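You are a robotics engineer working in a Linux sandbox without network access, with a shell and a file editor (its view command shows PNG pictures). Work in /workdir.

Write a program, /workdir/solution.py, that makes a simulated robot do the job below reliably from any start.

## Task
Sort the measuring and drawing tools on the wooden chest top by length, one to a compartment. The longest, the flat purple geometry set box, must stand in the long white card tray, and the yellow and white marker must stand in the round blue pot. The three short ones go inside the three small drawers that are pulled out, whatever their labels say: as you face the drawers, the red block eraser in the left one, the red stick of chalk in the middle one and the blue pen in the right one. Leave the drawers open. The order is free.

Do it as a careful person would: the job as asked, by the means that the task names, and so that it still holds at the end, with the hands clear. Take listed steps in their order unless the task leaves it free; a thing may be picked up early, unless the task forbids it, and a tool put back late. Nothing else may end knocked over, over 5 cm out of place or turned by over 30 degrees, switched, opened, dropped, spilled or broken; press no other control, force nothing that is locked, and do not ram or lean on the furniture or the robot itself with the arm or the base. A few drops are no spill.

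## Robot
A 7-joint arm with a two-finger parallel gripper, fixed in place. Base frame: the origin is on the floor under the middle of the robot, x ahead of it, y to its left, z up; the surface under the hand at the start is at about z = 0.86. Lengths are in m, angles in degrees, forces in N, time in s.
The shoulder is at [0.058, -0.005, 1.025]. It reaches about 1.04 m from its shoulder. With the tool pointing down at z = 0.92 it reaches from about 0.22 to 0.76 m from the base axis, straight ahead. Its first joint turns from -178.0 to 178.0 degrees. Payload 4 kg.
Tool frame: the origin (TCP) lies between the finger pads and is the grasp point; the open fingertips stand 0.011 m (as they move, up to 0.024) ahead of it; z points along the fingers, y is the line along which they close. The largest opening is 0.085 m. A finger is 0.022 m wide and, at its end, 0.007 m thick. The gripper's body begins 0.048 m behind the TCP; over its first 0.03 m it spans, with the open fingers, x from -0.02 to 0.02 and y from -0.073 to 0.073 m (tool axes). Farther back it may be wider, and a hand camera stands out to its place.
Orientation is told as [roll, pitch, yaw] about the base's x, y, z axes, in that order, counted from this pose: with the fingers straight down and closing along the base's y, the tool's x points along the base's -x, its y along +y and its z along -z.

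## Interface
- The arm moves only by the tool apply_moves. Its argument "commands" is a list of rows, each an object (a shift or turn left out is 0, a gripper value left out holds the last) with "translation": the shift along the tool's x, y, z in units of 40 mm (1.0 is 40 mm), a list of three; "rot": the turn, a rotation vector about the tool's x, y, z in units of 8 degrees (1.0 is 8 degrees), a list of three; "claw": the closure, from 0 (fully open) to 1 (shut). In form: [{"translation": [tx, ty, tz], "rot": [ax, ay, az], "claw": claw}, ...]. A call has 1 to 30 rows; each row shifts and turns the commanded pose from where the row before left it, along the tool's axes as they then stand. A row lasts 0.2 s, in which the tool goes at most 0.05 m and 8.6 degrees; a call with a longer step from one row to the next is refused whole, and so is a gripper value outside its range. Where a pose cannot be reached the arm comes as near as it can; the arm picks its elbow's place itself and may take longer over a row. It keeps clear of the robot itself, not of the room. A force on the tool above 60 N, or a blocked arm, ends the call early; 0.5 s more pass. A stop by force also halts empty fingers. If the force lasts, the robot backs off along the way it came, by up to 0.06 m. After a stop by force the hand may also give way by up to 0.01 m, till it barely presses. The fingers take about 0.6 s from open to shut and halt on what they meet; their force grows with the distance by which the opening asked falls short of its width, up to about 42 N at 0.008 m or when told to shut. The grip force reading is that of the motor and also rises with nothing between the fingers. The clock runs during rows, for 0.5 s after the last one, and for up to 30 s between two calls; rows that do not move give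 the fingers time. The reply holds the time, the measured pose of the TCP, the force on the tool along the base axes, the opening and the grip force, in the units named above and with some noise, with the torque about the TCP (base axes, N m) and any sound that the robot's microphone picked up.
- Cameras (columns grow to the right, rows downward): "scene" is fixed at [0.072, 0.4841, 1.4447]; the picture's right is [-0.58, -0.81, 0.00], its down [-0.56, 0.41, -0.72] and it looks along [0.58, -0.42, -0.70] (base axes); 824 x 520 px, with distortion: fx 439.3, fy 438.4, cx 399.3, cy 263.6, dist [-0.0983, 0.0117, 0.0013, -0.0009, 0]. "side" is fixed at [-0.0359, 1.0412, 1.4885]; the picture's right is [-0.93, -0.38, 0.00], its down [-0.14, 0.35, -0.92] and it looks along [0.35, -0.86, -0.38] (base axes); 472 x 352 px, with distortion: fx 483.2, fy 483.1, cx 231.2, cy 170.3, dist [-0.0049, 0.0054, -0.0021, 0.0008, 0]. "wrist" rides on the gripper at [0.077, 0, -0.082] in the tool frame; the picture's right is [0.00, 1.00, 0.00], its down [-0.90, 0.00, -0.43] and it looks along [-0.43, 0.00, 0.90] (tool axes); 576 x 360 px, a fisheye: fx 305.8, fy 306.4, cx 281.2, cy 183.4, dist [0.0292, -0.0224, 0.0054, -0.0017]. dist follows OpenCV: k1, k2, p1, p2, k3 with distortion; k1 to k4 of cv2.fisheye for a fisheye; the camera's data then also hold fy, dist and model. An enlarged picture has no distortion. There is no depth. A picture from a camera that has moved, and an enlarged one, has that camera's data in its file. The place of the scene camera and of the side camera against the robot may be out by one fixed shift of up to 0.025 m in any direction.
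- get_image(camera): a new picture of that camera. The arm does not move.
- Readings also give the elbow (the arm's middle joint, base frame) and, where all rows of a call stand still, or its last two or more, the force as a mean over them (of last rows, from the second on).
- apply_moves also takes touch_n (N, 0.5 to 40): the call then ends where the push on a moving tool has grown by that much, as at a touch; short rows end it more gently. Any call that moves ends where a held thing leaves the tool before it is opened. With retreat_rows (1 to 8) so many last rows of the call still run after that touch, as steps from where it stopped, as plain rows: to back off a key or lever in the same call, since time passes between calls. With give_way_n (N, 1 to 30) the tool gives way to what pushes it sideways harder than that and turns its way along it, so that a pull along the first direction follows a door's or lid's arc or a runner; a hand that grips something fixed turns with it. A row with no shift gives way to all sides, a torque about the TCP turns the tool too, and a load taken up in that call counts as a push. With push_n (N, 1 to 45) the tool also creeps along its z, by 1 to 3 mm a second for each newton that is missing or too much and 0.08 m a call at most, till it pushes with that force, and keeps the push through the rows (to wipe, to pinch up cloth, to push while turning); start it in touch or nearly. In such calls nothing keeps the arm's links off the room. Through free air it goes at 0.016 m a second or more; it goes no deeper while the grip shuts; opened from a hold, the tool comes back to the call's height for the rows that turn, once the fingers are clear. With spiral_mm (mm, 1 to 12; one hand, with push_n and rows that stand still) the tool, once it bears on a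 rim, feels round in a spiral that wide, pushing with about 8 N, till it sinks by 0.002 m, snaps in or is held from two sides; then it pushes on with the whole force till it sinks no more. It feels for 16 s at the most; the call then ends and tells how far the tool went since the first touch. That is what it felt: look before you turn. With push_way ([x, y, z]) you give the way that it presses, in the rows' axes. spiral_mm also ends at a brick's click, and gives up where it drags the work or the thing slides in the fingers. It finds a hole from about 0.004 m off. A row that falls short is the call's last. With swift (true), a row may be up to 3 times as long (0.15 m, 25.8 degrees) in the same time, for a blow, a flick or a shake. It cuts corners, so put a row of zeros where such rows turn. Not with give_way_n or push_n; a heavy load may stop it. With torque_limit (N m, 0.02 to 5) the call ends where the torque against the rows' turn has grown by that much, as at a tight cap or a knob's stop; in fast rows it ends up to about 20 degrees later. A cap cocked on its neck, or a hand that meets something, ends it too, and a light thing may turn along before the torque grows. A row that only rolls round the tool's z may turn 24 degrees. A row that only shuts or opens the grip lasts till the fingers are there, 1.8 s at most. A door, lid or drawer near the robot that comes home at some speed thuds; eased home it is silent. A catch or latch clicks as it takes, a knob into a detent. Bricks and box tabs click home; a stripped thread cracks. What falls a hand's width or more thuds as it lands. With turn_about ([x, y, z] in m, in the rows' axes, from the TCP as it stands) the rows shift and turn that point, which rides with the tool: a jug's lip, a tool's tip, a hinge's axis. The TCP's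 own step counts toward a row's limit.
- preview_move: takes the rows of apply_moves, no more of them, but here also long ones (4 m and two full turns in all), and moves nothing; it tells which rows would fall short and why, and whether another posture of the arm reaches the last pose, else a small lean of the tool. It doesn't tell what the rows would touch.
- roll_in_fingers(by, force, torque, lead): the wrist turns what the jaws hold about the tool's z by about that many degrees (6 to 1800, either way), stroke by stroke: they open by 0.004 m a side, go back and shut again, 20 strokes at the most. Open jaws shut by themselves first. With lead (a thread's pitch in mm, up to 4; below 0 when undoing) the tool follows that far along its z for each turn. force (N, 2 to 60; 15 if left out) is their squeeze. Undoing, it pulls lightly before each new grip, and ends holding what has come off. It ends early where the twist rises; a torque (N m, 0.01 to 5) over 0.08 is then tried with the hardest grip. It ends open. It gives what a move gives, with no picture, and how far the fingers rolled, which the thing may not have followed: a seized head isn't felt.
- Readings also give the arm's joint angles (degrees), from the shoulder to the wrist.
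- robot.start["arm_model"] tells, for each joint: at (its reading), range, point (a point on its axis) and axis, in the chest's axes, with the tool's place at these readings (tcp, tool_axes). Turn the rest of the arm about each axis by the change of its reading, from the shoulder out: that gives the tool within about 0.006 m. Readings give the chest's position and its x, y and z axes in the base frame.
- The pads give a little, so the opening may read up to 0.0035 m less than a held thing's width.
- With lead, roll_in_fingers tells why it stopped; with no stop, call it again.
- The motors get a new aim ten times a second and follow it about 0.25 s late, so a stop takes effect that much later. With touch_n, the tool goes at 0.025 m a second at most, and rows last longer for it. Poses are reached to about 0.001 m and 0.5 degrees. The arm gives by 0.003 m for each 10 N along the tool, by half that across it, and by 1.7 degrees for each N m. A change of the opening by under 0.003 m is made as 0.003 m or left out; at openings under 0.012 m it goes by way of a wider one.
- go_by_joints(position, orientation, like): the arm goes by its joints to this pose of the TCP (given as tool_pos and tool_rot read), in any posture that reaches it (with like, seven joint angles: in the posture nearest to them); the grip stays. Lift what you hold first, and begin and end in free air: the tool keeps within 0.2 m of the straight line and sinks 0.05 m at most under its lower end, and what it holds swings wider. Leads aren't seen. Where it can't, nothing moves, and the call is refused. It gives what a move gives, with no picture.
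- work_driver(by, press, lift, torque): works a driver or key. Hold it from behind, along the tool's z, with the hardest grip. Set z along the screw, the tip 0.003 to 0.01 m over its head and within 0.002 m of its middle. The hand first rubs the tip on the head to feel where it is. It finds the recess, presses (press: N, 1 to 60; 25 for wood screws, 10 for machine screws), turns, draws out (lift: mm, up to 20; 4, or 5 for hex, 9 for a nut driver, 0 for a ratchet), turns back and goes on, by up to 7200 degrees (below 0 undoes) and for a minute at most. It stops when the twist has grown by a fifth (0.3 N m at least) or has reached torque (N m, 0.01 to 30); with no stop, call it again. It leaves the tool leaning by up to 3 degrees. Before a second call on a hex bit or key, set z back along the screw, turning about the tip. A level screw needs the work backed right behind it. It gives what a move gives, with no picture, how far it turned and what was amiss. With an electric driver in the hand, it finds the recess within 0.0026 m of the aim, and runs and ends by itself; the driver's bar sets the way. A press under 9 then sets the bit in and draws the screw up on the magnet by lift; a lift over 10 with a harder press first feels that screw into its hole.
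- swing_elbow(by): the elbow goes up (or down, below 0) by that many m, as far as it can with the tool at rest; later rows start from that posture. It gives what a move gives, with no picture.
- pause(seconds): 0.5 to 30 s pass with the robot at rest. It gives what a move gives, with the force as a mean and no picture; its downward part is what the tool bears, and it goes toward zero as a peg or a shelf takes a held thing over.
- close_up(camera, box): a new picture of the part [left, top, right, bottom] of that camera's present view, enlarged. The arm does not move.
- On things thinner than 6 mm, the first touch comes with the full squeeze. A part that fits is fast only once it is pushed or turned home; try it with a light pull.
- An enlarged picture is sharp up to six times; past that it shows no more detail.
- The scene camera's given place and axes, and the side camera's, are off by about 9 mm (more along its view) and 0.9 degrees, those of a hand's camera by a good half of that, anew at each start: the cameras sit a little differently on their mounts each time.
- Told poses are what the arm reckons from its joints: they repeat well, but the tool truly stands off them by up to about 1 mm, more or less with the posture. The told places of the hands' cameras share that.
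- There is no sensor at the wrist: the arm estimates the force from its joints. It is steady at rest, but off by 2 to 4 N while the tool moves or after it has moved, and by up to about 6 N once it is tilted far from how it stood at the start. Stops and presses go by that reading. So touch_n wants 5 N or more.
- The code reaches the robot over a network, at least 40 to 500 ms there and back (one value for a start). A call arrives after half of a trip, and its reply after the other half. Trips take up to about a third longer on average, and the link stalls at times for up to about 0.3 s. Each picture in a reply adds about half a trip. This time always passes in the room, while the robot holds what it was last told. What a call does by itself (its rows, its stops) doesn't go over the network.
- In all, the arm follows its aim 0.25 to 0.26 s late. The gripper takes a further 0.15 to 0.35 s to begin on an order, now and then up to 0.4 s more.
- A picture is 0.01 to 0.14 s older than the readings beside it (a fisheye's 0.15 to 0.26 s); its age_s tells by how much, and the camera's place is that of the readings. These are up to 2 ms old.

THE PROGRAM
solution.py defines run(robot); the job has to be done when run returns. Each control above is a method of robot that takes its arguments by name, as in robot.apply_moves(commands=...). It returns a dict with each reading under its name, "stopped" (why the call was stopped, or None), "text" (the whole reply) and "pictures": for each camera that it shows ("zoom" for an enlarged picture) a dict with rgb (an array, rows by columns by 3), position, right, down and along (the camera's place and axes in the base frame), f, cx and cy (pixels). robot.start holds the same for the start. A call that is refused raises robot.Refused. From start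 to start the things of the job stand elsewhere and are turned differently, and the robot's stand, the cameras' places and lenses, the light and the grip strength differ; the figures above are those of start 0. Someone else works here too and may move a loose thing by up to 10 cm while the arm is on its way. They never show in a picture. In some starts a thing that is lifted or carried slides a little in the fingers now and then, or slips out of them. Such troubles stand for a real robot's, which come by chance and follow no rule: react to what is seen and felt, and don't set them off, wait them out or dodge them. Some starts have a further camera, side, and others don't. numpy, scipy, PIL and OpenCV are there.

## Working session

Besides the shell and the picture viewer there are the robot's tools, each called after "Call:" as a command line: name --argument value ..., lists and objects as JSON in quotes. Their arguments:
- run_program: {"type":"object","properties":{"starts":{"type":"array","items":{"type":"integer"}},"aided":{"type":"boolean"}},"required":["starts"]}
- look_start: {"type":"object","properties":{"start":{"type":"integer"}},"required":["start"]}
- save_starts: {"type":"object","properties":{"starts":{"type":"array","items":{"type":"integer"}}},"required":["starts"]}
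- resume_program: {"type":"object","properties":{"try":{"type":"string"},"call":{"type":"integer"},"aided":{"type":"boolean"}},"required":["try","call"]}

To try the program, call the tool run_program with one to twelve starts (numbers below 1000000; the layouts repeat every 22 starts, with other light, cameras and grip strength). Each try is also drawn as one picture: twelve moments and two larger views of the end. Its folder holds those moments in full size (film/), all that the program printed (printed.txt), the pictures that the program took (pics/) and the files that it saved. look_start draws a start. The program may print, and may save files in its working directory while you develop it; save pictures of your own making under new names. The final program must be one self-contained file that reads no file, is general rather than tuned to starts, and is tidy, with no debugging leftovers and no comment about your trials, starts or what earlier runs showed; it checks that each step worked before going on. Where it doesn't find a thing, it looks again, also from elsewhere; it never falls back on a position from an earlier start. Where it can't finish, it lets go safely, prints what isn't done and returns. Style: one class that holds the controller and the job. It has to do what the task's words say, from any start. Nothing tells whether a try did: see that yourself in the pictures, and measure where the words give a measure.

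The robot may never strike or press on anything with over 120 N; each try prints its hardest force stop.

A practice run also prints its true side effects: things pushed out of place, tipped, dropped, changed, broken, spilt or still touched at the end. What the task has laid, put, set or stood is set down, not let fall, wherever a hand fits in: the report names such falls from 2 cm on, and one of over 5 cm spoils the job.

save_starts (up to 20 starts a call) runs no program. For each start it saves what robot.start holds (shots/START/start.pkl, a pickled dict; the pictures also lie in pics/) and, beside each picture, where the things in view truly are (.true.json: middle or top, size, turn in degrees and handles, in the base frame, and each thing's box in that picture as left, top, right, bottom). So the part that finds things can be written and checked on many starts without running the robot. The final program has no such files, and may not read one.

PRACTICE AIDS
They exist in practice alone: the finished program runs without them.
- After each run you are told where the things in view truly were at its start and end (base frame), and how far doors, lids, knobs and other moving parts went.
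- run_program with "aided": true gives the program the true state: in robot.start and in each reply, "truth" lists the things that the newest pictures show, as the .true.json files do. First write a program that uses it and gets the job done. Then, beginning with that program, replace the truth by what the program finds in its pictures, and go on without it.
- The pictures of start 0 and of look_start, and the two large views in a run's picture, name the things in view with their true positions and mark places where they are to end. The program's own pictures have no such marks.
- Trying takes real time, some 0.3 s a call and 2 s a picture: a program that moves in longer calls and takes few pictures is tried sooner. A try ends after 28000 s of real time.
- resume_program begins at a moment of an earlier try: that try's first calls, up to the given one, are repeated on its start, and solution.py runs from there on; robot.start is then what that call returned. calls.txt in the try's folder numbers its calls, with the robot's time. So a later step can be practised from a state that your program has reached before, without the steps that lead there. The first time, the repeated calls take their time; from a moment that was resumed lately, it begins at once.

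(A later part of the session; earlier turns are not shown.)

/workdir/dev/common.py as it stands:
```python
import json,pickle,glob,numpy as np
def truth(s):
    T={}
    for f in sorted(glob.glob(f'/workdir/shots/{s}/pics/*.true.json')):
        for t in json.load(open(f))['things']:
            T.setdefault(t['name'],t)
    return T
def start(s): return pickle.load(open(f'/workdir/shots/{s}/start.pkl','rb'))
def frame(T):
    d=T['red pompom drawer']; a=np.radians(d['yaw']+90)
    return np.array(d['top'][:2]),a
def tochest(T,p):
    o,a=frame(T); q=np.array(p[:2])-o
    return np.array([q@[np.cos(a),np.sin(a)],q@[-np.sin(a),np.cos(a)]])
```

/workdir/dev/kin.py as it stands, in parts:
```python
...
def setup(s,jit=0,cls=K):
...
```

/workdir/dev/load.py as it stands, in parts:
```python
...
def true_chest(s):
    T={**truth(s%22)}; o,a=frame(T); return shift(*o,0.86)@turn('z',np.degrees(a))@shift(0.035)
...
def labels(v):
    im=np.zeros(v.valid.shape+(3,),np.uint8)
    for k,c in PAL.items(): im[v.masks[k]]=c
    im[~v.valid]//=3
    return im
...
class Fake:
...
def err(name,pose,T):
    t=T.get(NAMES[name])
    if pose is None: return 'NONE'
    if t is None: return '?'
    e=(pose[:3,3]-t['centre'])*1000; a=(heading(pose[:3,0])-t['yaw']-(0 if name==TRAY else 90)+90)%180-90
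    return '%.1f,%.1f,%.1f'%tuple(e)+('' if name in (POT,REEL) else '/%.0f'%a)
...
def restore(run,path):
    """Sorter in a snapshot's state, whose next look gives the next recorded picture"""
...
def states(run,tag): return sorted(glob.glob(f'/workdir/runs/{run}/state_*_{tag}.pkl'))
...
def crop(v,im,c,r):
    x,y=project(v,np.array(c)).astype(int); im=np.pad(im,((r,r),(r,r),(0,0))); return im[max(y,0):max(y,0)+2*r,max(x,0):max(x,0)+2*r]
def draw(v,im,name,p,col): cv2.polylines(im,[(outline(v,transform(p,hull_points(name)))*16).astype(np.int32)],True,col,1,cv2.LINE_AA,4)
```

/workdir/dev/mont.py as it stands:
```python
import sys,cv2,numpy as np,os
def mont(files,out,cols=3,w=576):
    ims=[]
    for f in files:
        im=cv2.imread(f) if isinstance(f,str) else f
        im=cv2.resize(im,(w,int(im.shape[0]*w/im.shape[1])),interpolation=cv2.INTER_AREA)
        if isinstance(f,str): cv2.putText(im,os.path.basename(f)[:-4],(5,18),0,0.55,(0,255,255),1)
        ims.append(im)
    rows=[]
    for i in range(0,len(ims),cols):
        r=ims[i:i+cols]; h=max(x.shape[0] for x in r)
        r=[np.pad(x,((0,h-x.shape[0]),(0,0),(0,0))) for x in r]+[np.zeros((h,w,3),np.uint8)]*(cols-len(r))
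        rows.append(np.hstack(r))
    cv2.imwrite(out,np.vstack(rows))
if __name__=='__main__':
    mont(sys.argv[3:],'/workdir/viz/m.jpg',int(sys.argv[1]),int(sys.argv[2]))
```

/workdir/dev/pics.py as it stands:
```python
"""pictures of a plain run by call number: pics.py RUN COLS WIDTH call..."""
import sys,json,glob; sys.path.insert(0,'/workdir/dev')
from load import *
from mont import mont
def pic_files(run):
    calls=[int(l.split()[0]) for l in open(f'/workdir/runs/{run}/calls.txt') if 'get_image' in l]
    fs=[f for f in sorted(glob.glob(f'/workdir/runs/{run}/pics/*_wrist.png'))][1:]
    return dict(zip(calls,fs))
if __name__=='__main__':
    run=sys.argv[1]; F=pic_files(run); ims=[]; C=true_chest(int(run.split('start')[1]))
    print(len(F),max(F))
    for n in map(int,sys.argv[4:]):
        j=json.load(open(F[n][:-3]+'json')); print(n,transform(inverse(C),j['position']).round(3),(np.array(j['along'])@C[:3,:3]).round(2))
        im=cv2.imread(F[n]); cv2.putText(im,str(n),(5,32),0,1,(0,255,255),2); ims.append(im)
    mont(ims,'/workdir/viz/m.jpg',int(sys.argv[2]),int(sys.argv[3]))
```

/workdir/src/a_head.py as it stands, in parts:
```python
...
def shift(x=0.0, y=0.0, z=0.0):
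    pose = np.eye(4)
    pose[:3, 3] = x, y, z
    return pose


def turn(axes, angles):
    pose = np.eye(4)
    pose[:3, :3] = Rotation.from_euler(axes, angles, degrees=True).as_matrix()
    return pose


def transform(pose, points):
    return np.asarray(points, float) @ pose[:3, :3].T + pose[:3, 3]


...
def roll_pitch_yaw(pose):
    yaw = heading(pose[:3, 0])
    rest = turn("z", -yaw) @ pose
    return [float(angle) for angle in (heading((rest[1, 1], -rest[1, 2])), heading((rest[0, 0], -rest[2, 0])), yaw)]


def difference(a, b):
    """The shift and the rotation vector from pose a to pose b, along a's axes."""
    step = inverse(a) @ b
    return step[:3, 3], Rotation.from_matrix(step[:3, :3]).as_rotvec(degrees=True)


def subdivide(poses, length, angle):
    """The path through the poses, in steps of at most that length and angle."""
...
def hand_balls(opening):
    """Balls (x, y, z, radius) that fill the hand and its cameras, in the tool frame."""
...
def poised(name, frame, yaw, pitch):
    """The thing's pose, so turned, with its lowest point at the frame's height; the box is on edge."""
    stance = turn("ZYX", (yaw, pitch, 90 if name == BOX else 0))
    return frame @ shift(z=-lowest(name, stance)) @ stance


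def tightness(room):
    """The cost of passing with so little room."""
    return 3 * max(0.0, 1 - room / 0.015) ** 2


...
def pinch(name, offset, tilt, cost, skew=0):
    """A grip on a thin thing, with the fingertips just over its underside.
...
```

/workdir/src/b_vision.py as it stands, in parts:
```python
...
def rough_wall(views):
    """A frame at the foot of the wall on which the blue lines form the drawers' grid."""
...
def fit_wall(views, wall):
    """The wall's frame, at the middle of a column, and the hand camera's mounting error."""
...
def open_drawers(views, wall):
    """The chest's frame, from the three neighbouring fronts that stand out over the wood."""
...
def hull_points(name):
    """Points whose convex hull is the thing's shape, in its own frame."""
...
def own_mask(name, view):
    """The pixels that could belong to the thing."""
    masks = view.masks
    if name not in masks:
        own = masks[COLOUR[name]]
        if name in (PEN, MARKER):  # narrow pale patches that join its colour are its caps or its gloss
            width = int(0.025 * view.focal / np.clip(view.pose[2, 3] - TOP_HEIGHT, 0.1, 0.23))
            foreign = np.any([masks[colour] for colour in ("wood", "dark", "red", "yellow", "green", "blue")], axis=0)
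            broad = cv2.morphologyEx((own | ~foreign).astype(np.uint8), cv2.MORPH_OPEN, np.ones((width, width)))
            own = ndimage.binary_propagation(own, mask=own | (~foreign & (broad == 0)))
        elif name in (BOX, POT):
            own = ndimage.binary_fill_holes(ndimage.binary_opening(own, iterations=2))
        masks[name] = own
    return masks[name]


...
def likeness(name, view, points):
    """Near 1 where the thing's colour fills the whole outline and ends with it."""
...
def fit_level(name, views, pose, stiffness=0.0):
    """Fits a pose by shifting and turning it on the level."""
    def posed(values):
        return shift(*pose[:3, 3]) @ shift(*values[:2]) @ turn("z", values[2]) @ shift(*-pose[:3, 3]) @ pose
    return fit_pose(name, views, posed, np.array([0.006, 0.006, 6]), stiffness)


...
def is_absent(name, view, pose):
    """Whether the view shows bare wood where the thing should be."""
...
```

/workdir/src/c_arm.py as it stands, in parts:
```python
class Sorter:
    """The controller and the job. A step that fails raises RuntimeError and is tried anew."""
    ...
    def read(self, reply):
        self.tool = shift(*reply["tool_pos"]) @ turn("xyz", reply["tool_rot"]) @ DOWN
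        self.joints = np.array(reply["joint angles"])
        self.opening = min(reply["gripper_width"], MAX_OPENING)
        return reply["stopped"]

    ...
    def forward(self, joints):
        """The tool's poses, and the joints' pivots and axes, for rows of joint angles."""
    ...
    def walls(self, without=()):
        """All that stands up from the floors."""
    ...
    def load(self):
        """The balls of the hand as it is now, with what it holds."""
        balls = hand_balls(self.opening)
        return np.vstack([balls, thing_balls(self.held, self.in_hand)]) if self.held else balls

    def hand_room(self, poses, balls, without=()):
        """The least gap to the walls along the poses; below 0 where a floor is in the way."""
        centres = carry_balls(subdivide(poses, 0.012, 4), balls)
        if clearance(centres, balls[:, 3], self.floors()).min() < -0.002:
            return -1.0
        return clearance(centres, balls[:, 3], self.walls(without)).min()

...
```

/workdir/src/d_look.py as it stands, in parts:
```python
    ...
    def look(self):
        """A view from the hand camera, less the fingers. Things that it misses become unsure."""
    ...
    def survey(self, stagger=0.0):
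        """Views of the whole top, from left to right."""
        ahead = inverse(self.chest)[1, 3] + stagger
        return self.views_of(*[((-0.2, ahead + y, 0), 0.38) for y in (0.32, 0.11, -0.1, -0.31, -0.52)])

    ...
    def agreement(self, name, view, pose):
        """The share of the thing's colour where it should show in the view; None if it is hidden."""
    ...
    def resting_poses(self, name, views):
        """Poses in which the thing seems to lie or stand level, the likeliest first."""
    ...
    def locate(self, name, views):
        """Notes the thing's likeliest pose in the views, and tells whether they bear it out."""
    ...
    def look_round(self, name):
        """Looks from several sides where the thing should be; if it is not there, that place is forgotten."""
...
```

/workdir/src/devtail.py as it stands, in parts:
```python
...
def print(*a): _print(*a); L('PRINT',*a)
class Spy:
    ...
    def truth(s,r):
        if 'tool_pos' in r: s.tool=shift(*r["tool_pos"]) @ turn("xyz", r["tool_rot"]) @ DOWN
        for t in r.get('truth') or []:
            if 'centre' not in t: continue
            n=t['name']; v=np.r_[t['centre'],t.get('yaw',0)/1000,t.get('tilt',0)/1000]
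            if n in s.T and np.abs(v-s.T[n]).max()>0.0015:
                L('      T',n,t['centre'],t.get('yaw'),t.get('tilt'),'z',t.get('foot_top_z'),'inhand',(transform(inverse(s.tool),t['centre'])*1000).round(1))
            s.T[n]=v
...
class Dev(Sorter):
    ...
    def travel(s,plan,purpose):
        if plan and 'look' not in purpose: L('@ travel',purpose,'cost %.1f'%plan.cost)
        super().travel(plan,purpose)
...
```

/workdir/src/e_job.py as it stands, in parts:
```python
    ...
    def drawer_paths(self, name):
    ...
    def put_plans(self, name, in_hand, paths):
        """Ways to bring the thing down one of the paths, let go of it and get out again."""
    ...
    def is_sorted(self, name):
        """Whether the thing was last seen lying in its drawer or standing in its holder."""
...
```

```bash
cd /workdir && cat > dev/plain.py <<'E'
"""replays the pictures of a plain run"""
import sys,json; sys.path.insert(0,'/workdir/dev')
from load import *
from pics import pic_files
def picture(f):
    j=json.load(open(f[:-3]+'json')); j['rgb']=cv2.imread(f)[:,:,::-1].copy(); return j
def cam(p):
    T=shift(*p['position']); T[:3,:3]=np.column_stack([p['right'],p['down'],p['along']]); return T
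class Plain:
    def __init__(s,run,nwall=3,ntop=5):
        s.run=run; s.k=int(run.split('start')[1]); st=dict(start(s.k%22)); s.F=pic_files(run); s.N=sorted(s.F)
        t0=shift(*st["tool_pos"])@turn("xyz",st["tool_rot"])@DOWN; s.off=inverse(cam(st['pictures']['wrist']))@t0
        st['pictures']={c:picture(f'/workdir/runs/{run}/pics/000_{c}.png') for c in ('scene','wrist')}
        s.S=S=Sorter(Fake(st)); V=[s.view(n) for n in s.N[:nwall+ntop]]; fit=fit_wall(V,rough_wall(V)); S.chest=open_drawers(V,fit[0]); S.mounting=fit[1]; s.tops=V[nwall:]
        print('chest err',*[x.round(4) for x in difference(true_chest(s.k),S.chest)],'mount',*[x.round(4) for x in difference(np.eye(4),S.mounting)])
        s.T=truth(s.k%22)
        for m in SIZE: print(m,S.locate(m,s.tops),err(m,S.things.get(m),s.T),end=' | ')
        print()
    def view(s,n,opening=0.085):
        p=picture(s.F[n]); t=cam(p)@s.off; r=s.S.robot; r.pic={'pictures':{'wrist':p}}
        r.cur={**r.start,'tool_pos':t[:3,3],'tool_rot':roll_pitch_yaw(t@DOWN),'gripper_width':opening}; v=s.S.look(); v.n=n; return v
E
python3 - <<'E'
import sys; sys.path.insert(0,'/workdir/dev')
from plain import *
for run in ('025_start118','025_start113'):
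    F=pic_files(run); C=inverse(true_chest(int(run[9:])))
    print([(n,*map(int,(transform(C,picture(F[n])['position'])*100).round())) for n in sorted(F)[:10 if '118' in run else 40]])
    Plain(run)
E
```

```text
[(6, -19, -14, 38), (9, -19, 8, 38), (12, -19, 25, 37), (18, -20, 40, 38), (21, -20, 19, 38), (24, -20, -2, 38), (27, -20, -23, 38), (30, -20, -44, 38), (34, -32, -1, 17), (39, -30, -1, 9)]
chest err [-0.0017  0.0014  0.    ] [0.     0.     0.2045] mount [ 0.0007  0.0011 -0.0108] [ 0.1307  0.0514 -0.0245]
geometry set True 0.5,0.1,0.5/0 | tray True 1.1,-0.2,-0.0/0 | pot True -1.3,0.9,-0.0 | thread reel True ? | marker True 1.1,6.8,18.3/5 | pen True -2.4,1.6,0.5/0 | chalk True 0.9,0.0,-0.0/-0 | eraser True 0.1,1.0,0.5/-1 | 
[(6, -19, -13, 38), (9, -19, 8, 38), (12, -19, 25, 38), (18, -20, 40, 38), (21, -20, 19, 38), (24, -20, -2, 38), (27, -20, -23, 38), (30, -20, -44, 38), (34, -26, 4, 17), (39, -25, 2, 9), (44, -29, 13, 18), (54, -10, 7, 33), (60, -10, 18, 33), (67, -33, -14, 17), (72, -31, -13, 9), (77, -29, 0, 18), (90, -10, -6, 33), (93, -10, 6, 33), (97, -28, -25, 12), (102, -28, -21, 6), (107, -31, -16, 21), (117, -11, -15, 36), (120, -11, -7, 36), (127, -11, -16, 36), (130, -11, -7, 36), (134, -11, -15, 36), (137, -11, -7, 36), (141, -11, -15, 36), (144, -11, -7, 36), (148, -11, -15, 36), (151, -11, -7, 36), (155, -11, -15, 36), (158, -11, -7, 36), (162, -11, -15, 36), (165, -11, -7, 36), (169, -18, -17, 22), (172, -16, -16, 14), (177, -32, -16, 21), (190, -11, -16, 33), (193, -11, -7, 33)]
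chest err [-0.0021  0.0024  0.    ] [0.     0.     0.3111] mount [ 0.0044  0.0071 -0.0109] [ 0.1069  0.2315 -0.5623]
geometry set True 0.4,0.1,0.5/0 | tray True 1.3,1.8,-0.0/0 | pot True -2.2,1.7,-0.0 | thread reel True ? | marker True -1.4,1.1,-0.0/0 | pen True -5.3,3.8,0.5/1 | chalk True -0.3,1.5,-0.0/0 | eraser True -0.4,1.1,0.5/0 | 
```

```bash
cd /workdir && python3 - <<'E'
import sys; sys.path.insert(0,'/workdir/dev')
from plain import *
from mont import mont
P=Plain('025_start113'); S=P.S; ims=[]
for m in (ERASER,CHALK): del S.things[m]
for pair in ((117,120),(127,130),(162,165),(190,193)):
    V=[P.view(n) for n in pair]; S.things[PEN]=S.chest@shift(-0.04,-0.125,0.015); r=S.locate(PEN,V); p=inverse(S.chest)@S.things[PEN]; print(pair,r,p[:3,3].round(3),p[:3,0].round(2),S.is_sorted(PEN))
    for v in V:
        im=bgr(v); draw(v,im,PEN,S.things[PEN],(0,255,0)); ims.append(crop(v,im,S.things[PEN][:3,3],90))
for n in (102,107,169,172): ims.append(cv2.imread(P.F[n])[:,108:468])
mont(ims,'/workdir/viz/m.jpg',4,360)
E
```

```text
chest err [-0.0021  0.0024  0.    ] [0.     0.     0.3111] mount [ 0.0044  0.0071 -0.0109] [ 0.1069  0.2315 -0.5623]
geometry set True 0.4,0.1,0.5/0 | tray True 1.3,1.8,-0.0/0 | pot True -2.2,1.7,-0.0 | thread reel True ? | marker True -1.4,1.1,-0.0/0 | pen True -5.3,3.8,0.5/1 | chalk True -0.3,1.5,-0.0/0 | eraser True -0.4,1.1,0.5/0 | 
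(117, 120) True [-0.047 -0.114  0.043] [ 0.86  0.38 -0.34] False
(127, 130) True [-0.048 -0.114  0.045] [ 0.86  0.38 -0.35] False
(162, 165) True [-0.049 -0.114  0.043] [ 0.85  0.37 -0.37] False
(190, 193) True [-0.038 -0.11   0.014] [-0.92 -0.4   0.  ] True
```

View /workdir/viz/m.jpg

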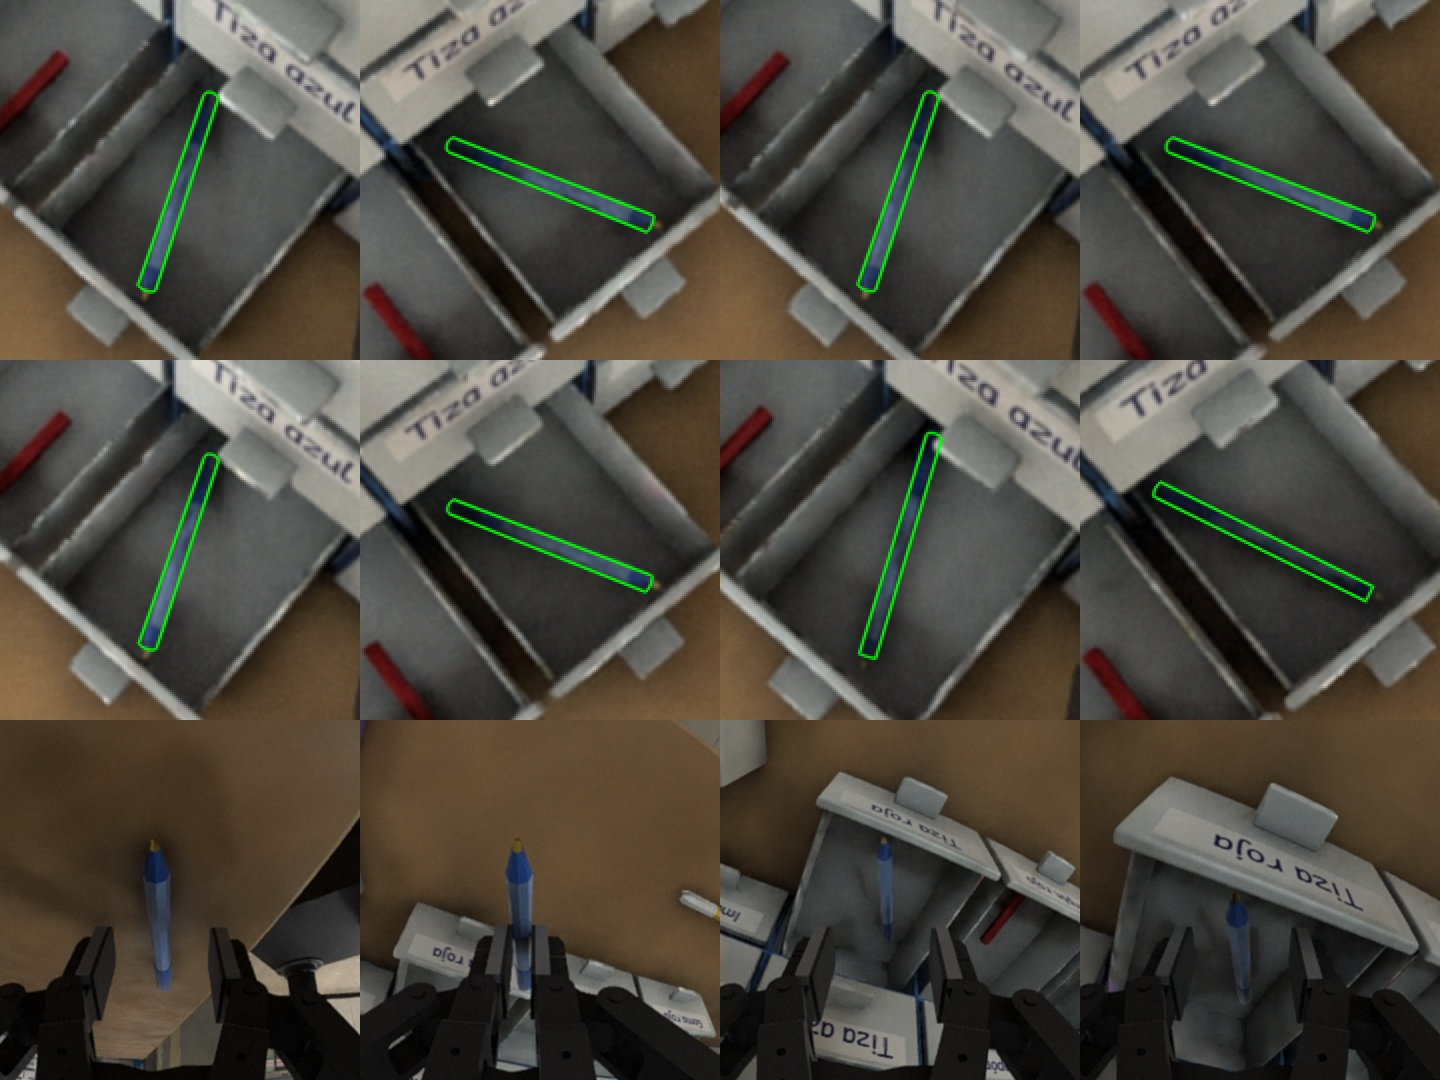

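```bash
cd /workdir && python3 - <<'E'
import sys; sys.path.insert(0,'/workdir/dev')
from plain import *
from mont import mont
P=Plain('025_start118'); S=P.S; ims=[]
for p in S.resting_poses(MARKER,P.tops)[:3]:
    print(err(MARKER,p,P.T),[(v.n,round(norm(v.pose[:3,3]-p[:3,3]),2),S.agreement(MARKER,v,p),bool(is_absent(MARKER,v,p)),round(likeness(MARKER,v,transform(p,hull_points(MARKER))),2)) for v in P.tops[:3]])
t=P.T['marker']; p=shift(*t['centre'])@turn('z',t['yaw']-90)
print([round(likeness(MARKER,v,transform(p,hull_points(MARKER))),2) for v in P.tops[:3]])
for v in P.tops[:3]:
    im=bgr(v); draw(v,im,MARKER,p,(0,255,0)); ims.append(crop(v,im,p[:3,3],80))
    im=labels(v); im[own_mask(MARKER,v)&~v.masks['yellow']]=255; ims.append(crop(v,im,p[:3,3],80))
for m in (ERASER,CHALK): del S.things[m]
for n in (97,102):
    S.unsure=set(); v=P.view(n,0.043); q=fit_level(PEN,[v],S.things[PEN],2); print(n,S.unsure,*[x.round(4) for x in difference(S.things[PEN],q)],S.agreement(PEN,v,q),err(PEN,q,P.T))
    im=bgr(v); draw(v,im,PEN,S.things[PEN],(0,255,0)); draw(v,im,PEN,q,(0,0,255)); ims.append(im[:,150:708]); S.things[PEN]=q
mont(ims,'/workdir/viz/m.jpg',4,340)
E
```

```text
chest err [-0.0017  0.0014  0.    ] [0.     0.     0.2045] mount [ 0.0007  0.0011 -0.0108] [ 0.1307  0.0514 -0.0245]
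geometry set True 0.5,0.1,0.5/0 | tray True 1.1,-0.2,-0.0/0 | pot True -1.3,0.9,-0.0 | thread reel True ? | marker True 1.1,6.8,18.3/5 | pen True -2.4,1.6,0.5/0 | chalk True 0.9,0.0,-0.0/-0 | eraser True 0.1,1.0,0.5/-1 | 
-0.7,0.6,-0.0/0 [(18, np.float64(0.4), np.float64(0.8571428571428571), False, np.float64(0.66)), (21, np.float64(0.41), np.float64(0.4), False, np.float64(0.31)), (24, np.float64(0.52), np.float64(0.6666666666666666), False, np.float64(0.59))]
-0.7,0.5,-0.0/0 [(18, np.float64(0.4), np.float64(0.8888888888888888), False, np.float64(0.66)), (21, np.float64(0.41), np.float64(0.4), False, np.float64(0.32)), (24, np.float64(0.52), np.float64(0.6666666666666666), False, np.float64(0.6))]
[np.float64(0.65), np.float64(0.32), np.float64(0.58)]
97 set() [0.0011 0.0011 0.    ] [ 0.      0.     -0.2675] 1.0 -3.8,1.0,0.5/-0
102 {'pen'} [-0.0704 -0.0124  0.    ] [ 0.      0.     -0.4763] 1.0 67.0,-9.2,0.5/-1
```

View /workdir/viz/m.jpg

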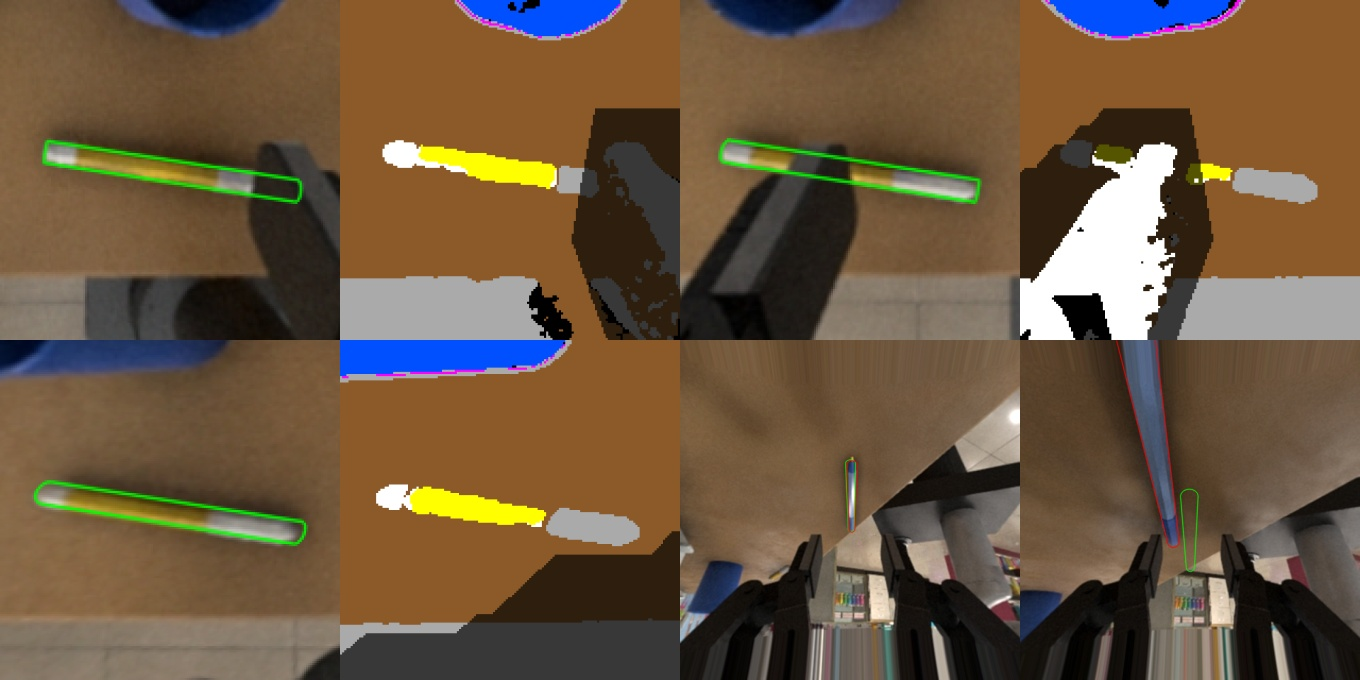

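```bash
cd /workdir && cp -r src src_v1 && cat > dev/first.py <<'E'
"""errors and agreement margins of the first survey in plain runs"""
import sys,io,contextlib; sys.path.insert(0,'/workdir/dev')
from plain import *
run=os.path.basename(sys.argv[1]); F=pic_files(run); C=inverse(true_chest(int(run[9:]))); N=sorted(F)[:8]
down=[picture(F[n])['along'][2]<-0.85 for n in N]; nw=down.index(True); nt=sum(1 for n in N[nw:nw+5] if picture(F[n])['position'][2]>1.15)
with contextlib.redirect_stdout(io.StringIO()): P=Plain(run,nw,nt)
S=P.S; o=''
for m in (MARKER,PEN):
    p=S.things.get(m); a=[S.agreement(m,v,p) for v in P.tops if norm(v.pose[:3,3]-p[:3,3])<0.56]
    o+=' | %-18s %-15s'%(err(m,p,P.T),' '.join('%.2f'%x for x in a if x is not None))
print(run[9:],nw,nt,o,S.unsure or '')
E
nproc; ls -d runs/024* runs/025* | xargs -P 6 -n1 python3 dev/first.py | sort > /tmp/a.txt
python3 - <<'E'
def sub(f,a,b):
    s=open(f).read(); assert s.count(a)==1,(f,a,s.count(a)); open(f,'w').write(s.replace(a,b))
sub('/workdir/src/b_vision.py',"""            own = ndimage.binary_propagation(own, mask=own | (~foreign & (broad == 0)))
""","""            likely = own | (~foreign & (broad == 0) & view.valid)
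            own = ndimage.binary_propagation(own, mask=likely | ndimage.binary_closing(likely, np.ones((5, 5))))
""")
E
ls -d runs/024* runs/025* | xargs -P 6 -n1 python3 dev/first.py | sort > /tmp/b.txt; paste <(cut -d'|' -f1,2 /tmp/a.txt) <(cut -d'|' -f2 /tmp/b.txt) <(cut -d'|' -f3 /tmp/a.txt| cut -c1-18) <(cut -d'|' -f3 /tmp/b.txt) | sed 's/1\.00/1/g; s/,-\?0\.[05]\//\//g; s/  */ /g'
```

```text
2
100 3 5 | 1.4,-0.4/-1 1 	 1.4,-0.3/-1 1 	 -0.4,0.8/-0 	 -0.7,1.6/-0 1 1 1 {'marker'}
101 3 5 | 0.6,0.1/0 1 1 1 	 0.8,-0.2/0 1 1 1 	 -2.5,1.9/-1 	 -2.2,1.6/-1 1 1 
102 3 5 | -0.2,-1.0/1 1 1 1 	 0.0,-0.8/0 1 1 1 	 1.5,-4.0/0 	 1.5,-4.0/0 1 1 1 
103 3 5 | -0.3,1.5/-0 1 1 1 	 -0.7,1.9/-0 1 1 1 	 3.0,-2.0/-0 	 2.4,-1.6/0 1 1 
104 3 5 | -1.6,0.4/-0 1 1 1 	 -1.4,0.1/-0 1 1 1 	 0.1,2.8/-0 	 0.2,2.6/-0 1 1 1 1 
105 3 5 | -0.6,0.5/-0 1 	 -0.4,0.2/-0 1 	 -3.4,1.3/-0 	 -2.7,0.5/-0 1 1 {'marker'}
106 3 5 | 0.1,1.2/-1 1 1 1 1 	 0.1,1.4/-1 1 1 1 1 	 -0.3,-1.2/-1 	 -0.3,-1.2/-1 1 1 1 1 
107 3 5 | -0.1,-0.1/1 1 1 1 	 -0.2,0.1/1 1 1 1 	 -0.5,1.7/-0 	 -1.7,0.9/-1 1 1 
108 3 5 | 0.4,-0.4/-0 1 1 	 0.5,0.2/-1 1 1 	 2.3,-3.6/-1 	 2.3,-3.8/-1 1 1 1 
109 3 5 | -0.4,1.5/0 1 1 	 -0.5,3.3/-1 1 1 	 -4.2,-0.6/-0 	 -3.5,-1.2/-0 1 1 1 
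110 3 5 | -0.3,-0.4/0 1 1 1 	 0.4,-0.2/0 1 1 1 	 2.5,-0.8/-0 	 3.7,-1.1/-0 1 1 1 
111 3 5 | -1.3,0.8/-1 1 1 1 	 0.2,1.1/-1 1 1 1 	 -1.8,1.5/0 	 -1.8,1.6/-0 1 1 1 
112 3 5 | -0.1,0.8/1 1 1 1 1 	 -0.0,1.2/1 1 1 1 1 	 2.5,-1.4/-1 	 2.5,-1.4/-1 1 {'pen'}
113 3 5 | -1.4,1.1/0 1 1 1 	 -1.3,1.0/-0 1 1 1 	 -5.3,3.8/1 	 -5.3,3.8/1 1 1 1 
114 3 5 | 1.6,-2.0/1 1 1 1 	 1.6,-2.0/1 1 1 1 	 13.8,-2.3,25.7/-5	 -3.2,0.9/-1 1 {'pen'}
115 3 5 | 0.8,-0.3/-0 1 1 1 	 0.7,-0.2/-0 1 1 1 	 -0.6,3.1/-0 	 -0.8,3.4/-0 1 1 1 1 
116 3 5 | 0.1,-0.7/0 1 1 1 	 0.2,-1.9/0 1 0.33 1 	 -2.9,1.9/-0 	 -3.0,2.1/-0 1 1 1 
117 3 5 | -0.3,0.8/-0 1 1 1 	 -0.3,0.8/-0 1 1 1 	 -2.1,4.7/-0 	 -1.8,4.3/-0 1 1 
118 3 5 | 1.1,6.8,18.3/5 0.89 0.50 0.94 	 -0.6,0.5/0 1 1 1 	 -2.4,1.6/0 	 -2.5,1.7/0 1 1 1 
119 3 5 | -0.7,0.7/-0 1 1 1 	 -0.6,0.2/-0 1 1 1 	 -4.0,-2.7/-0 	 -2.8,-1.6/0 1 1 1 1 
120 3 5 | 0.1,-1.0/0 1 1 	 0.0,-1.1/0 1 1 	 3.7,0.1/-0 	 3.7,0.1/-0 1 1 1 
121 3 5 | -0.6,1.7/0 1 1 	 -0.4,1.6/0 1 1 	 -2.0,5.0/0 	 -1.7,4.8/0 1 1 
```

```bash
cd /workdir && python3 - <<'E'
def sub(f,a,b):
    s=open(f).read(); assert s.count(a)==1,(f,a,s.count(a)); open(f,'w').write(s.replace(a,b))
sub('/workdir/src/b_vision.py',"""            likely = own | (~foreign & (broad == 0) & view.valid)
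            own = ndimage.binary_propagation(own, mask=likely | ndimage.binary_closing(likely, np.ones((5, 5))))
""","""            likely = ndimage.binary_closing(own | (~foreign & (broad == 0)), np.ones((5, 5)))
            own = own | (ndimage.binary_propagation(own, mask=likely) & view.valid)
""")
E
ls -d runs/025_start11[468] runs/024_start10[09] | xargs -P 2 -n1 python3 dev/first.py | sort
cat > dev/penpath.py <<'E'
import sys; sys.path.insert(0,'/workdir/dev')
from load import *
import load
S=restore('026_start113',states('026_start113','pick')[0]); S.things={}; name=PEN
drawer=S.chest@shift(y=-COLUMN)
body=np.array([(x,0,0,0.0045) for x in np.linspace(-0.0605,0.0605,15)]+[(x,0,0,0.001) for x in (-0.074,0.074)])
def rooms(stages,side,pitch,g,yaw=24,y=0.0115):
    path=[poised(name,drawer@shift(x,side*y,z),side*yaw,pitch+dip) for x,z,dip in stages]; poses=[p@inverse(g.in_hand) for p in path]
    away=shift(z=0.09)@poses[-1]@shift(z=-0.03); fine=subdivide(path,0.003,2)
    return np.array([S.hand_room(fine,body[body[:,0]<0]),S.hand_room(fine,body[body[:,0]>0]),S.hand_room(poses,hand_balls(0.009)),S.hand_room([poses[-1],away],hand_balls(0.02))])*1000
if __name__=='__main__':
  for run in sorted(glob.glob('/workdir/runs/02[36]*'))[:7]:
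    run=os.path.basename(run)
    for f in states(run,'put'):
        d=pickle.load(open(f,'rb'))
        if d['held']!=PEN: continue
        g=SimpleNamespace(in_hand=d['in_hand']); P=list(itertools.product((-1,1),(-0.032,-0.038,-0.044),range(-7,16,2)))
        c=[(pl.cost,p) for p,path in zip(P,S.drawer_paths(PEN)) for pl in S.put_plans(PEN,g.in_hand,[path])]
        if not c: continue
        cost,(side,x,pitch)=min(c); over=0.09; gp=inverse(g.in_hand)
        print(run,gp[0,3].round(3),np.degrees(np.arcsin(gp[0,2])).round(),'cost %.1f'%cost,side,x,pitch,rooms(((-0.21,over,8),(-0.108,over,12),(x-0.025,0.066,12),(x-0.007,0.04,7),(x,0.01,0)),side,pitch,g).round(1)); break
E
python3 dev/penpath.py
```

```text
100 3 5  | 1.4,-0.3,-0.0/-1   1.00            | -0.7,1.6,0.5/-0    1.00 1.00 1.00  {'marker'}
109 3 5  | -0.5,3.3,-0.0/-1   1.00 1.00       | -3.6,-1.2,0.5/-0   1.00 1.00 1.00  
114 3 5  | 1.6,-2.0,-0.0/1    1.00 1.00 1.00  | -3.2,0.9,0.5/-1    1.00            {'pen'}
116 3 5  | -0.1,-0.7,-0.0/0   1.00 1.00 1.00  | -3.0,1.9,0.5/-0    1.00 1.00 1.00  
118 3 5  | -0.6,0.5,-0.0/0    1.00 1.00 1.00  | -2.4,1.6,0.5/0     1.00 1.00 1.00  
023_start66 -0.024 32.0 cost 2.6 -1 -0.044 13 [-0.5  8.   3.6 11.9]
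023_start67 -0.024 32.0 cost 2.6 -1 -0.044 13 [-0.5  8.   3.6 11.9]
023_start68 -0.024 32.0 cost 2.6 -1 -0.044 13 [-0.5  8.   3.6 11.9]
023_start69 -0.024 32.0 cost 2.6 -1 -0.044 13 [-0.5  8.   3.6 11.9]
023_start70 -0.024 32.0 cost 2.6 -1 -0.044 13 [-0.5  8.   3.6 11.9]
023_start72 -0.024 32.0 cost 2.6 -1 -0.044 13 [-0.5  8.   3.6 11.9]
023_start74 -0.024 32.0 cost 2.6 -1 -0.044 13 [-0.5  8.   3.6 11.9]
```

```bash
cd /workdir && cat > dev/penopt.py <<'E'
import sys; sys.path.insert(0,'/workdir/dev')
from penpath import *
W=S.walls(); W=[W[0],W[1],W[3],W[10],W[11],W[12]]; S.walls=lambda without=():W
def stages(v):
    x,pitch,x1,d1,x2,z2,d2,x3,z3,d3=v; return ((-0.21,0.09,8),(x1/1e3,0.09,d1),(x2/1e3,z2/1e3,d2),(x3/1e3,z3/1e3,d3),(x/1e3,0.01,0)),pitch
rng=np.random.default_rng(0)
for tilt in map(int,sys.argv[1:]):
  for off in (-0.01,-0.02,-0.03):
    g=pinch(PEN,off,tilt,0)
    def f(v):
        st,p=stages(v); r=rooms(st,-1,p,g); return r.min()+0.03*r.mean()-0.5*max(0,abs(p)-12),r
    v=np.array([-36,10,-104,12,-60,66,12,-40,40,7.]); b,r=f(v)
    for it in range(450):
        u=v+rng.normal(0,4*(1-it/520),10)*(rng.random(10)<0.4); c,q=f(u)
        if c>b: v,b,r=u,c,q
    print(off,tilt,v.round().astype(int),r.round(1),flush=True)
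E
timeout 550 python3 dev/penopt.py 20 32 & timeout 550 python3 dev/penopt.py 26 38; wait
```

```text
-0.01 26 [ -36    4 -103   15  -65   54   14  -39   55    3] [6.  6.  6.6 6.2]
-0.01 20 [ -40    1 -102   18  -74   63   17  -33   57   -1] [2.2 2.2 2.2 3. ]
-0.02 20 [ -53    5 -119    1  -84   64   16  -55   54    9] [-0.6  7.5  2.2 -0.1]
-0.02 26 [ -31    8 -127   13  -92   59    8  -44   54    6] [5.7 5.8 6.1 6.6]
-0.03 20 [ -37    8 -110    5  -72   51    9  -39   52    1] [6.9 7.7 7.  7.3]
-0.03 26 [-37  12 -98  12 -66  46   7 -37  49   0] [ 8.8  8.1 11.4 11.9]
-0.01 32 [ -36   10 -105   15  -66   57   14  -38   49    2] [8.1 7.9 9.1 9.6]
-0.01 38 [-34  12 -94  16 -71  68  19 -37  34   3] [10.   8.1 12.9  9.3]
-0.02 32 [ -35   12 -105    5  -75   59   16  -36   46    1] [ 9.9  8.1 14.2 10.7]
-0.02 38 [ -32   12 -115    4  -72   60    3  -33   42    6] [13.7  8.  11.5  8. ]
-0.03 32 [ -32   12 -102    9  -60   47   15  -32   37    3] [13.7  8.1 13.  10.3]
-0.03 38 [ -32   13 -105    8  -65   57   18  -34   41   10] [14.   8.1  9.9  8.2]
```

```bash
cd /workdir && python3 - <<'E'
import sys; sys.path.insert(0,'/workdir/dev')
from penpath import *
old=lambda x:((-0.21,0.09,8),(-0.108,0.09,12),(x-0.025,0.066,12),(x-0.007,0.04,7),(x,0.01,0))
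new=lambda x:((-0.21,0.09,8),(-0.106,0.09,14),(-0.068,0.057,14),(x-0.002,0.049,2),(x,0.01,0))
for off in (0,-0.01,-0.02,-0.03):
  for tilt in (38,32,26,20,15):
    g=pinch(PEN,off,tilt,0); o=''
    for st,xs in ((old,(-0.032,-0.038,-0.044)),(new,(-0.034,-0.038))):
        best=min((abs(p)/15+tightness(r.min()/1000),x,p,tuple(r)) for x in xs for p in range(-7,16,2) for r in [rooms(st(x),-1,p,g)+(4,0,0,0)])
        o+=' | %.1f %.3f %2d %s'%(*best[:3],(np.array(best[3])-(4,0,0,0)).round().astype(int))
    print(off,tilt,o)
E
```

```text
0 38  | 2.5 -0.038 11 [ 4  3  7 11] | 1.3 -0.038  9 [ 6  8 10  9]
0 32  | 2.7 -0.038  3 [-1  1  4  2] | 1.2 -0.038  7 [5 8 8 9]
0 26  | 2.6 -0.038  1 [-3  1  1  2] | 2.2 -0.034  1 [0 7 3 2]
0 20  | 3.5 -0.038 -5 [-4  0  1  5] | 3.3 -0.038 -3 [-4  7  2  5]
0 15  | 4.9 -0.044 -5 [-7  3 -4  4] | 4.4 -0.038 -7 [-6  4  0  2]
-0.01 38  | 2.5 -0.044 15 [ 1  8 12 14] | 1.4 -0.038 11 [ 7  8 12  8]
-0.01 32  | 2.6 -0.038  9 [3 3 6 8] | 1.3 -0.038  9 [ 6  8 12  8]
-0.01 26  | 2.7 -0.038  3 [-1  1  5  3] | 1.3 -0.038  5 [3 8 8 7]
-0.01 20  | 3.2 -0.038 -1 [-4  1  2  2] | 2.4 -0.038  1 [-2  7  3  3]
-0.01 15  | 3.5 -0.038 -5 [-4  0  0  5] | 3.3 -0.038 -3 [-4  7  1  3]
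-0.02 38  | 2.5 -0.044 15 [ 1  8 11  9] | 1.6 -0.038 13 [ 7  8 12 10]
-0.02 32  | 2.5 -0.044 15 [ 1  8  8 14] | 1.4 -0.038 11 [ 7  8 13  9]
-0.02 26  | 2.7 -0.038  7 [2 2 7 6] | 1.3 -0.038  9 [6 8 8 9]
-0.02 20  | 2.7 -0.038  1 [-3  1  3  1] | 1.7 -0.038  3 [0 7 6 5]
-0.02 15  | 3.2 -0.038 -1 [-4  1  0  2] | 2.5 -0.038  1 [-2  7  2  3]
-0.03 38  | 2.5 -0.038 15 [7 5 9 7] | 1.8 -0.034 13 [11  7  9  8]
-0.03 32  | 2.5 -0.044 15 [1 8 8 7] | 1.5 -0.034 11 [11  7 10  8]
-0.03 26  | 2.5 -0.038 11 [ 4  3  6 10] | 1.4 -0.038 11 [ 7  8 12 10]
-0.03 20  | 2.7 -0.038  7 [2 2 3 6] | 1.6 -0.038  7 [5 8 9 6]
-0.03 15  | 2.6 -0.038  1 [-3  1  3  2] | 2.1 -0.038  3 [0 7 7 3]
```

```bash
cd /workdir && cat > dev/trap.py <<'E'
"""kinematic stress of looks: every thing from four sides; counts failed routes and traps"""
import sys,time; sys.path.insert(0,'/workdir/dev')
import kin
from kin import *
class T(K):
    def locate(s,name,views): return len(views)>=4
    def swing(s,goal,pose=None):
        J=np.linspace(s.joints,goal,20); s.low=min(s.low,s.forward(J)[0][:,2,3].min()-0.86); s.j1.append(goal[0]); s.legs+=1; super().swing(goal,pose)
    def look(s): s.n+=1; return 1
out=[]
for s in map(int,sys.argv[1:]):
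    M=[]; load.print=M.append; S=setup(s,0,T); S.low=1; S.j1=[]; S.n=S.legs=0; t=time.time(); S.survey(); S.survey(0.1)
    for m in (MARKER,BOX,POT,TRAY,PEN,MARKER):
        if m in S.things: p=S.things[m]; S.look_round(m); S.things[m]=p
    out.append('%d:%dl/%df/%d z%.2f j%.0f..%.0f %.0fs'%(s,S.n,len(M),S.legs,S.low,min(S.j1),max(S.j1),time.time()-t))
print(' | '.join(out))
E
export OMP_NUM_THREADS=1; timeout 560 python3 dev/trap.py 8 12 15 16 18 20 & timeout 560 python3 dev/trap.py 21 6 11 0 2 4; wait
```

```text
21:27l/2f/42 z0.11 j-58..107 38s | 6:29l/0f/50 z0.07 j-98..77 27s | 11:30l/1f/42 z0.06 j-116..66 24s | 0:33l/0f/51 z0.09 j-130..80 21s | 2:31l/0f/49 z0.04 j-105..77 21s | 4:32l/0f/56 z0.07 j-102..83 28s
8:27l/2f/36 z0.05 j-103..81 32s | 12:29l/1f/38 z-0.01 j-156..74 23s | 15:28l/1f/46 z0.06 j-117..83 29s | 16:28l/1f/43 z0.06 j-133..82 27s | 18:17l/15f/29 z0.10 j-69..144 137s | 20:29l/3f/50 z0.09 j-94..80 50s
```

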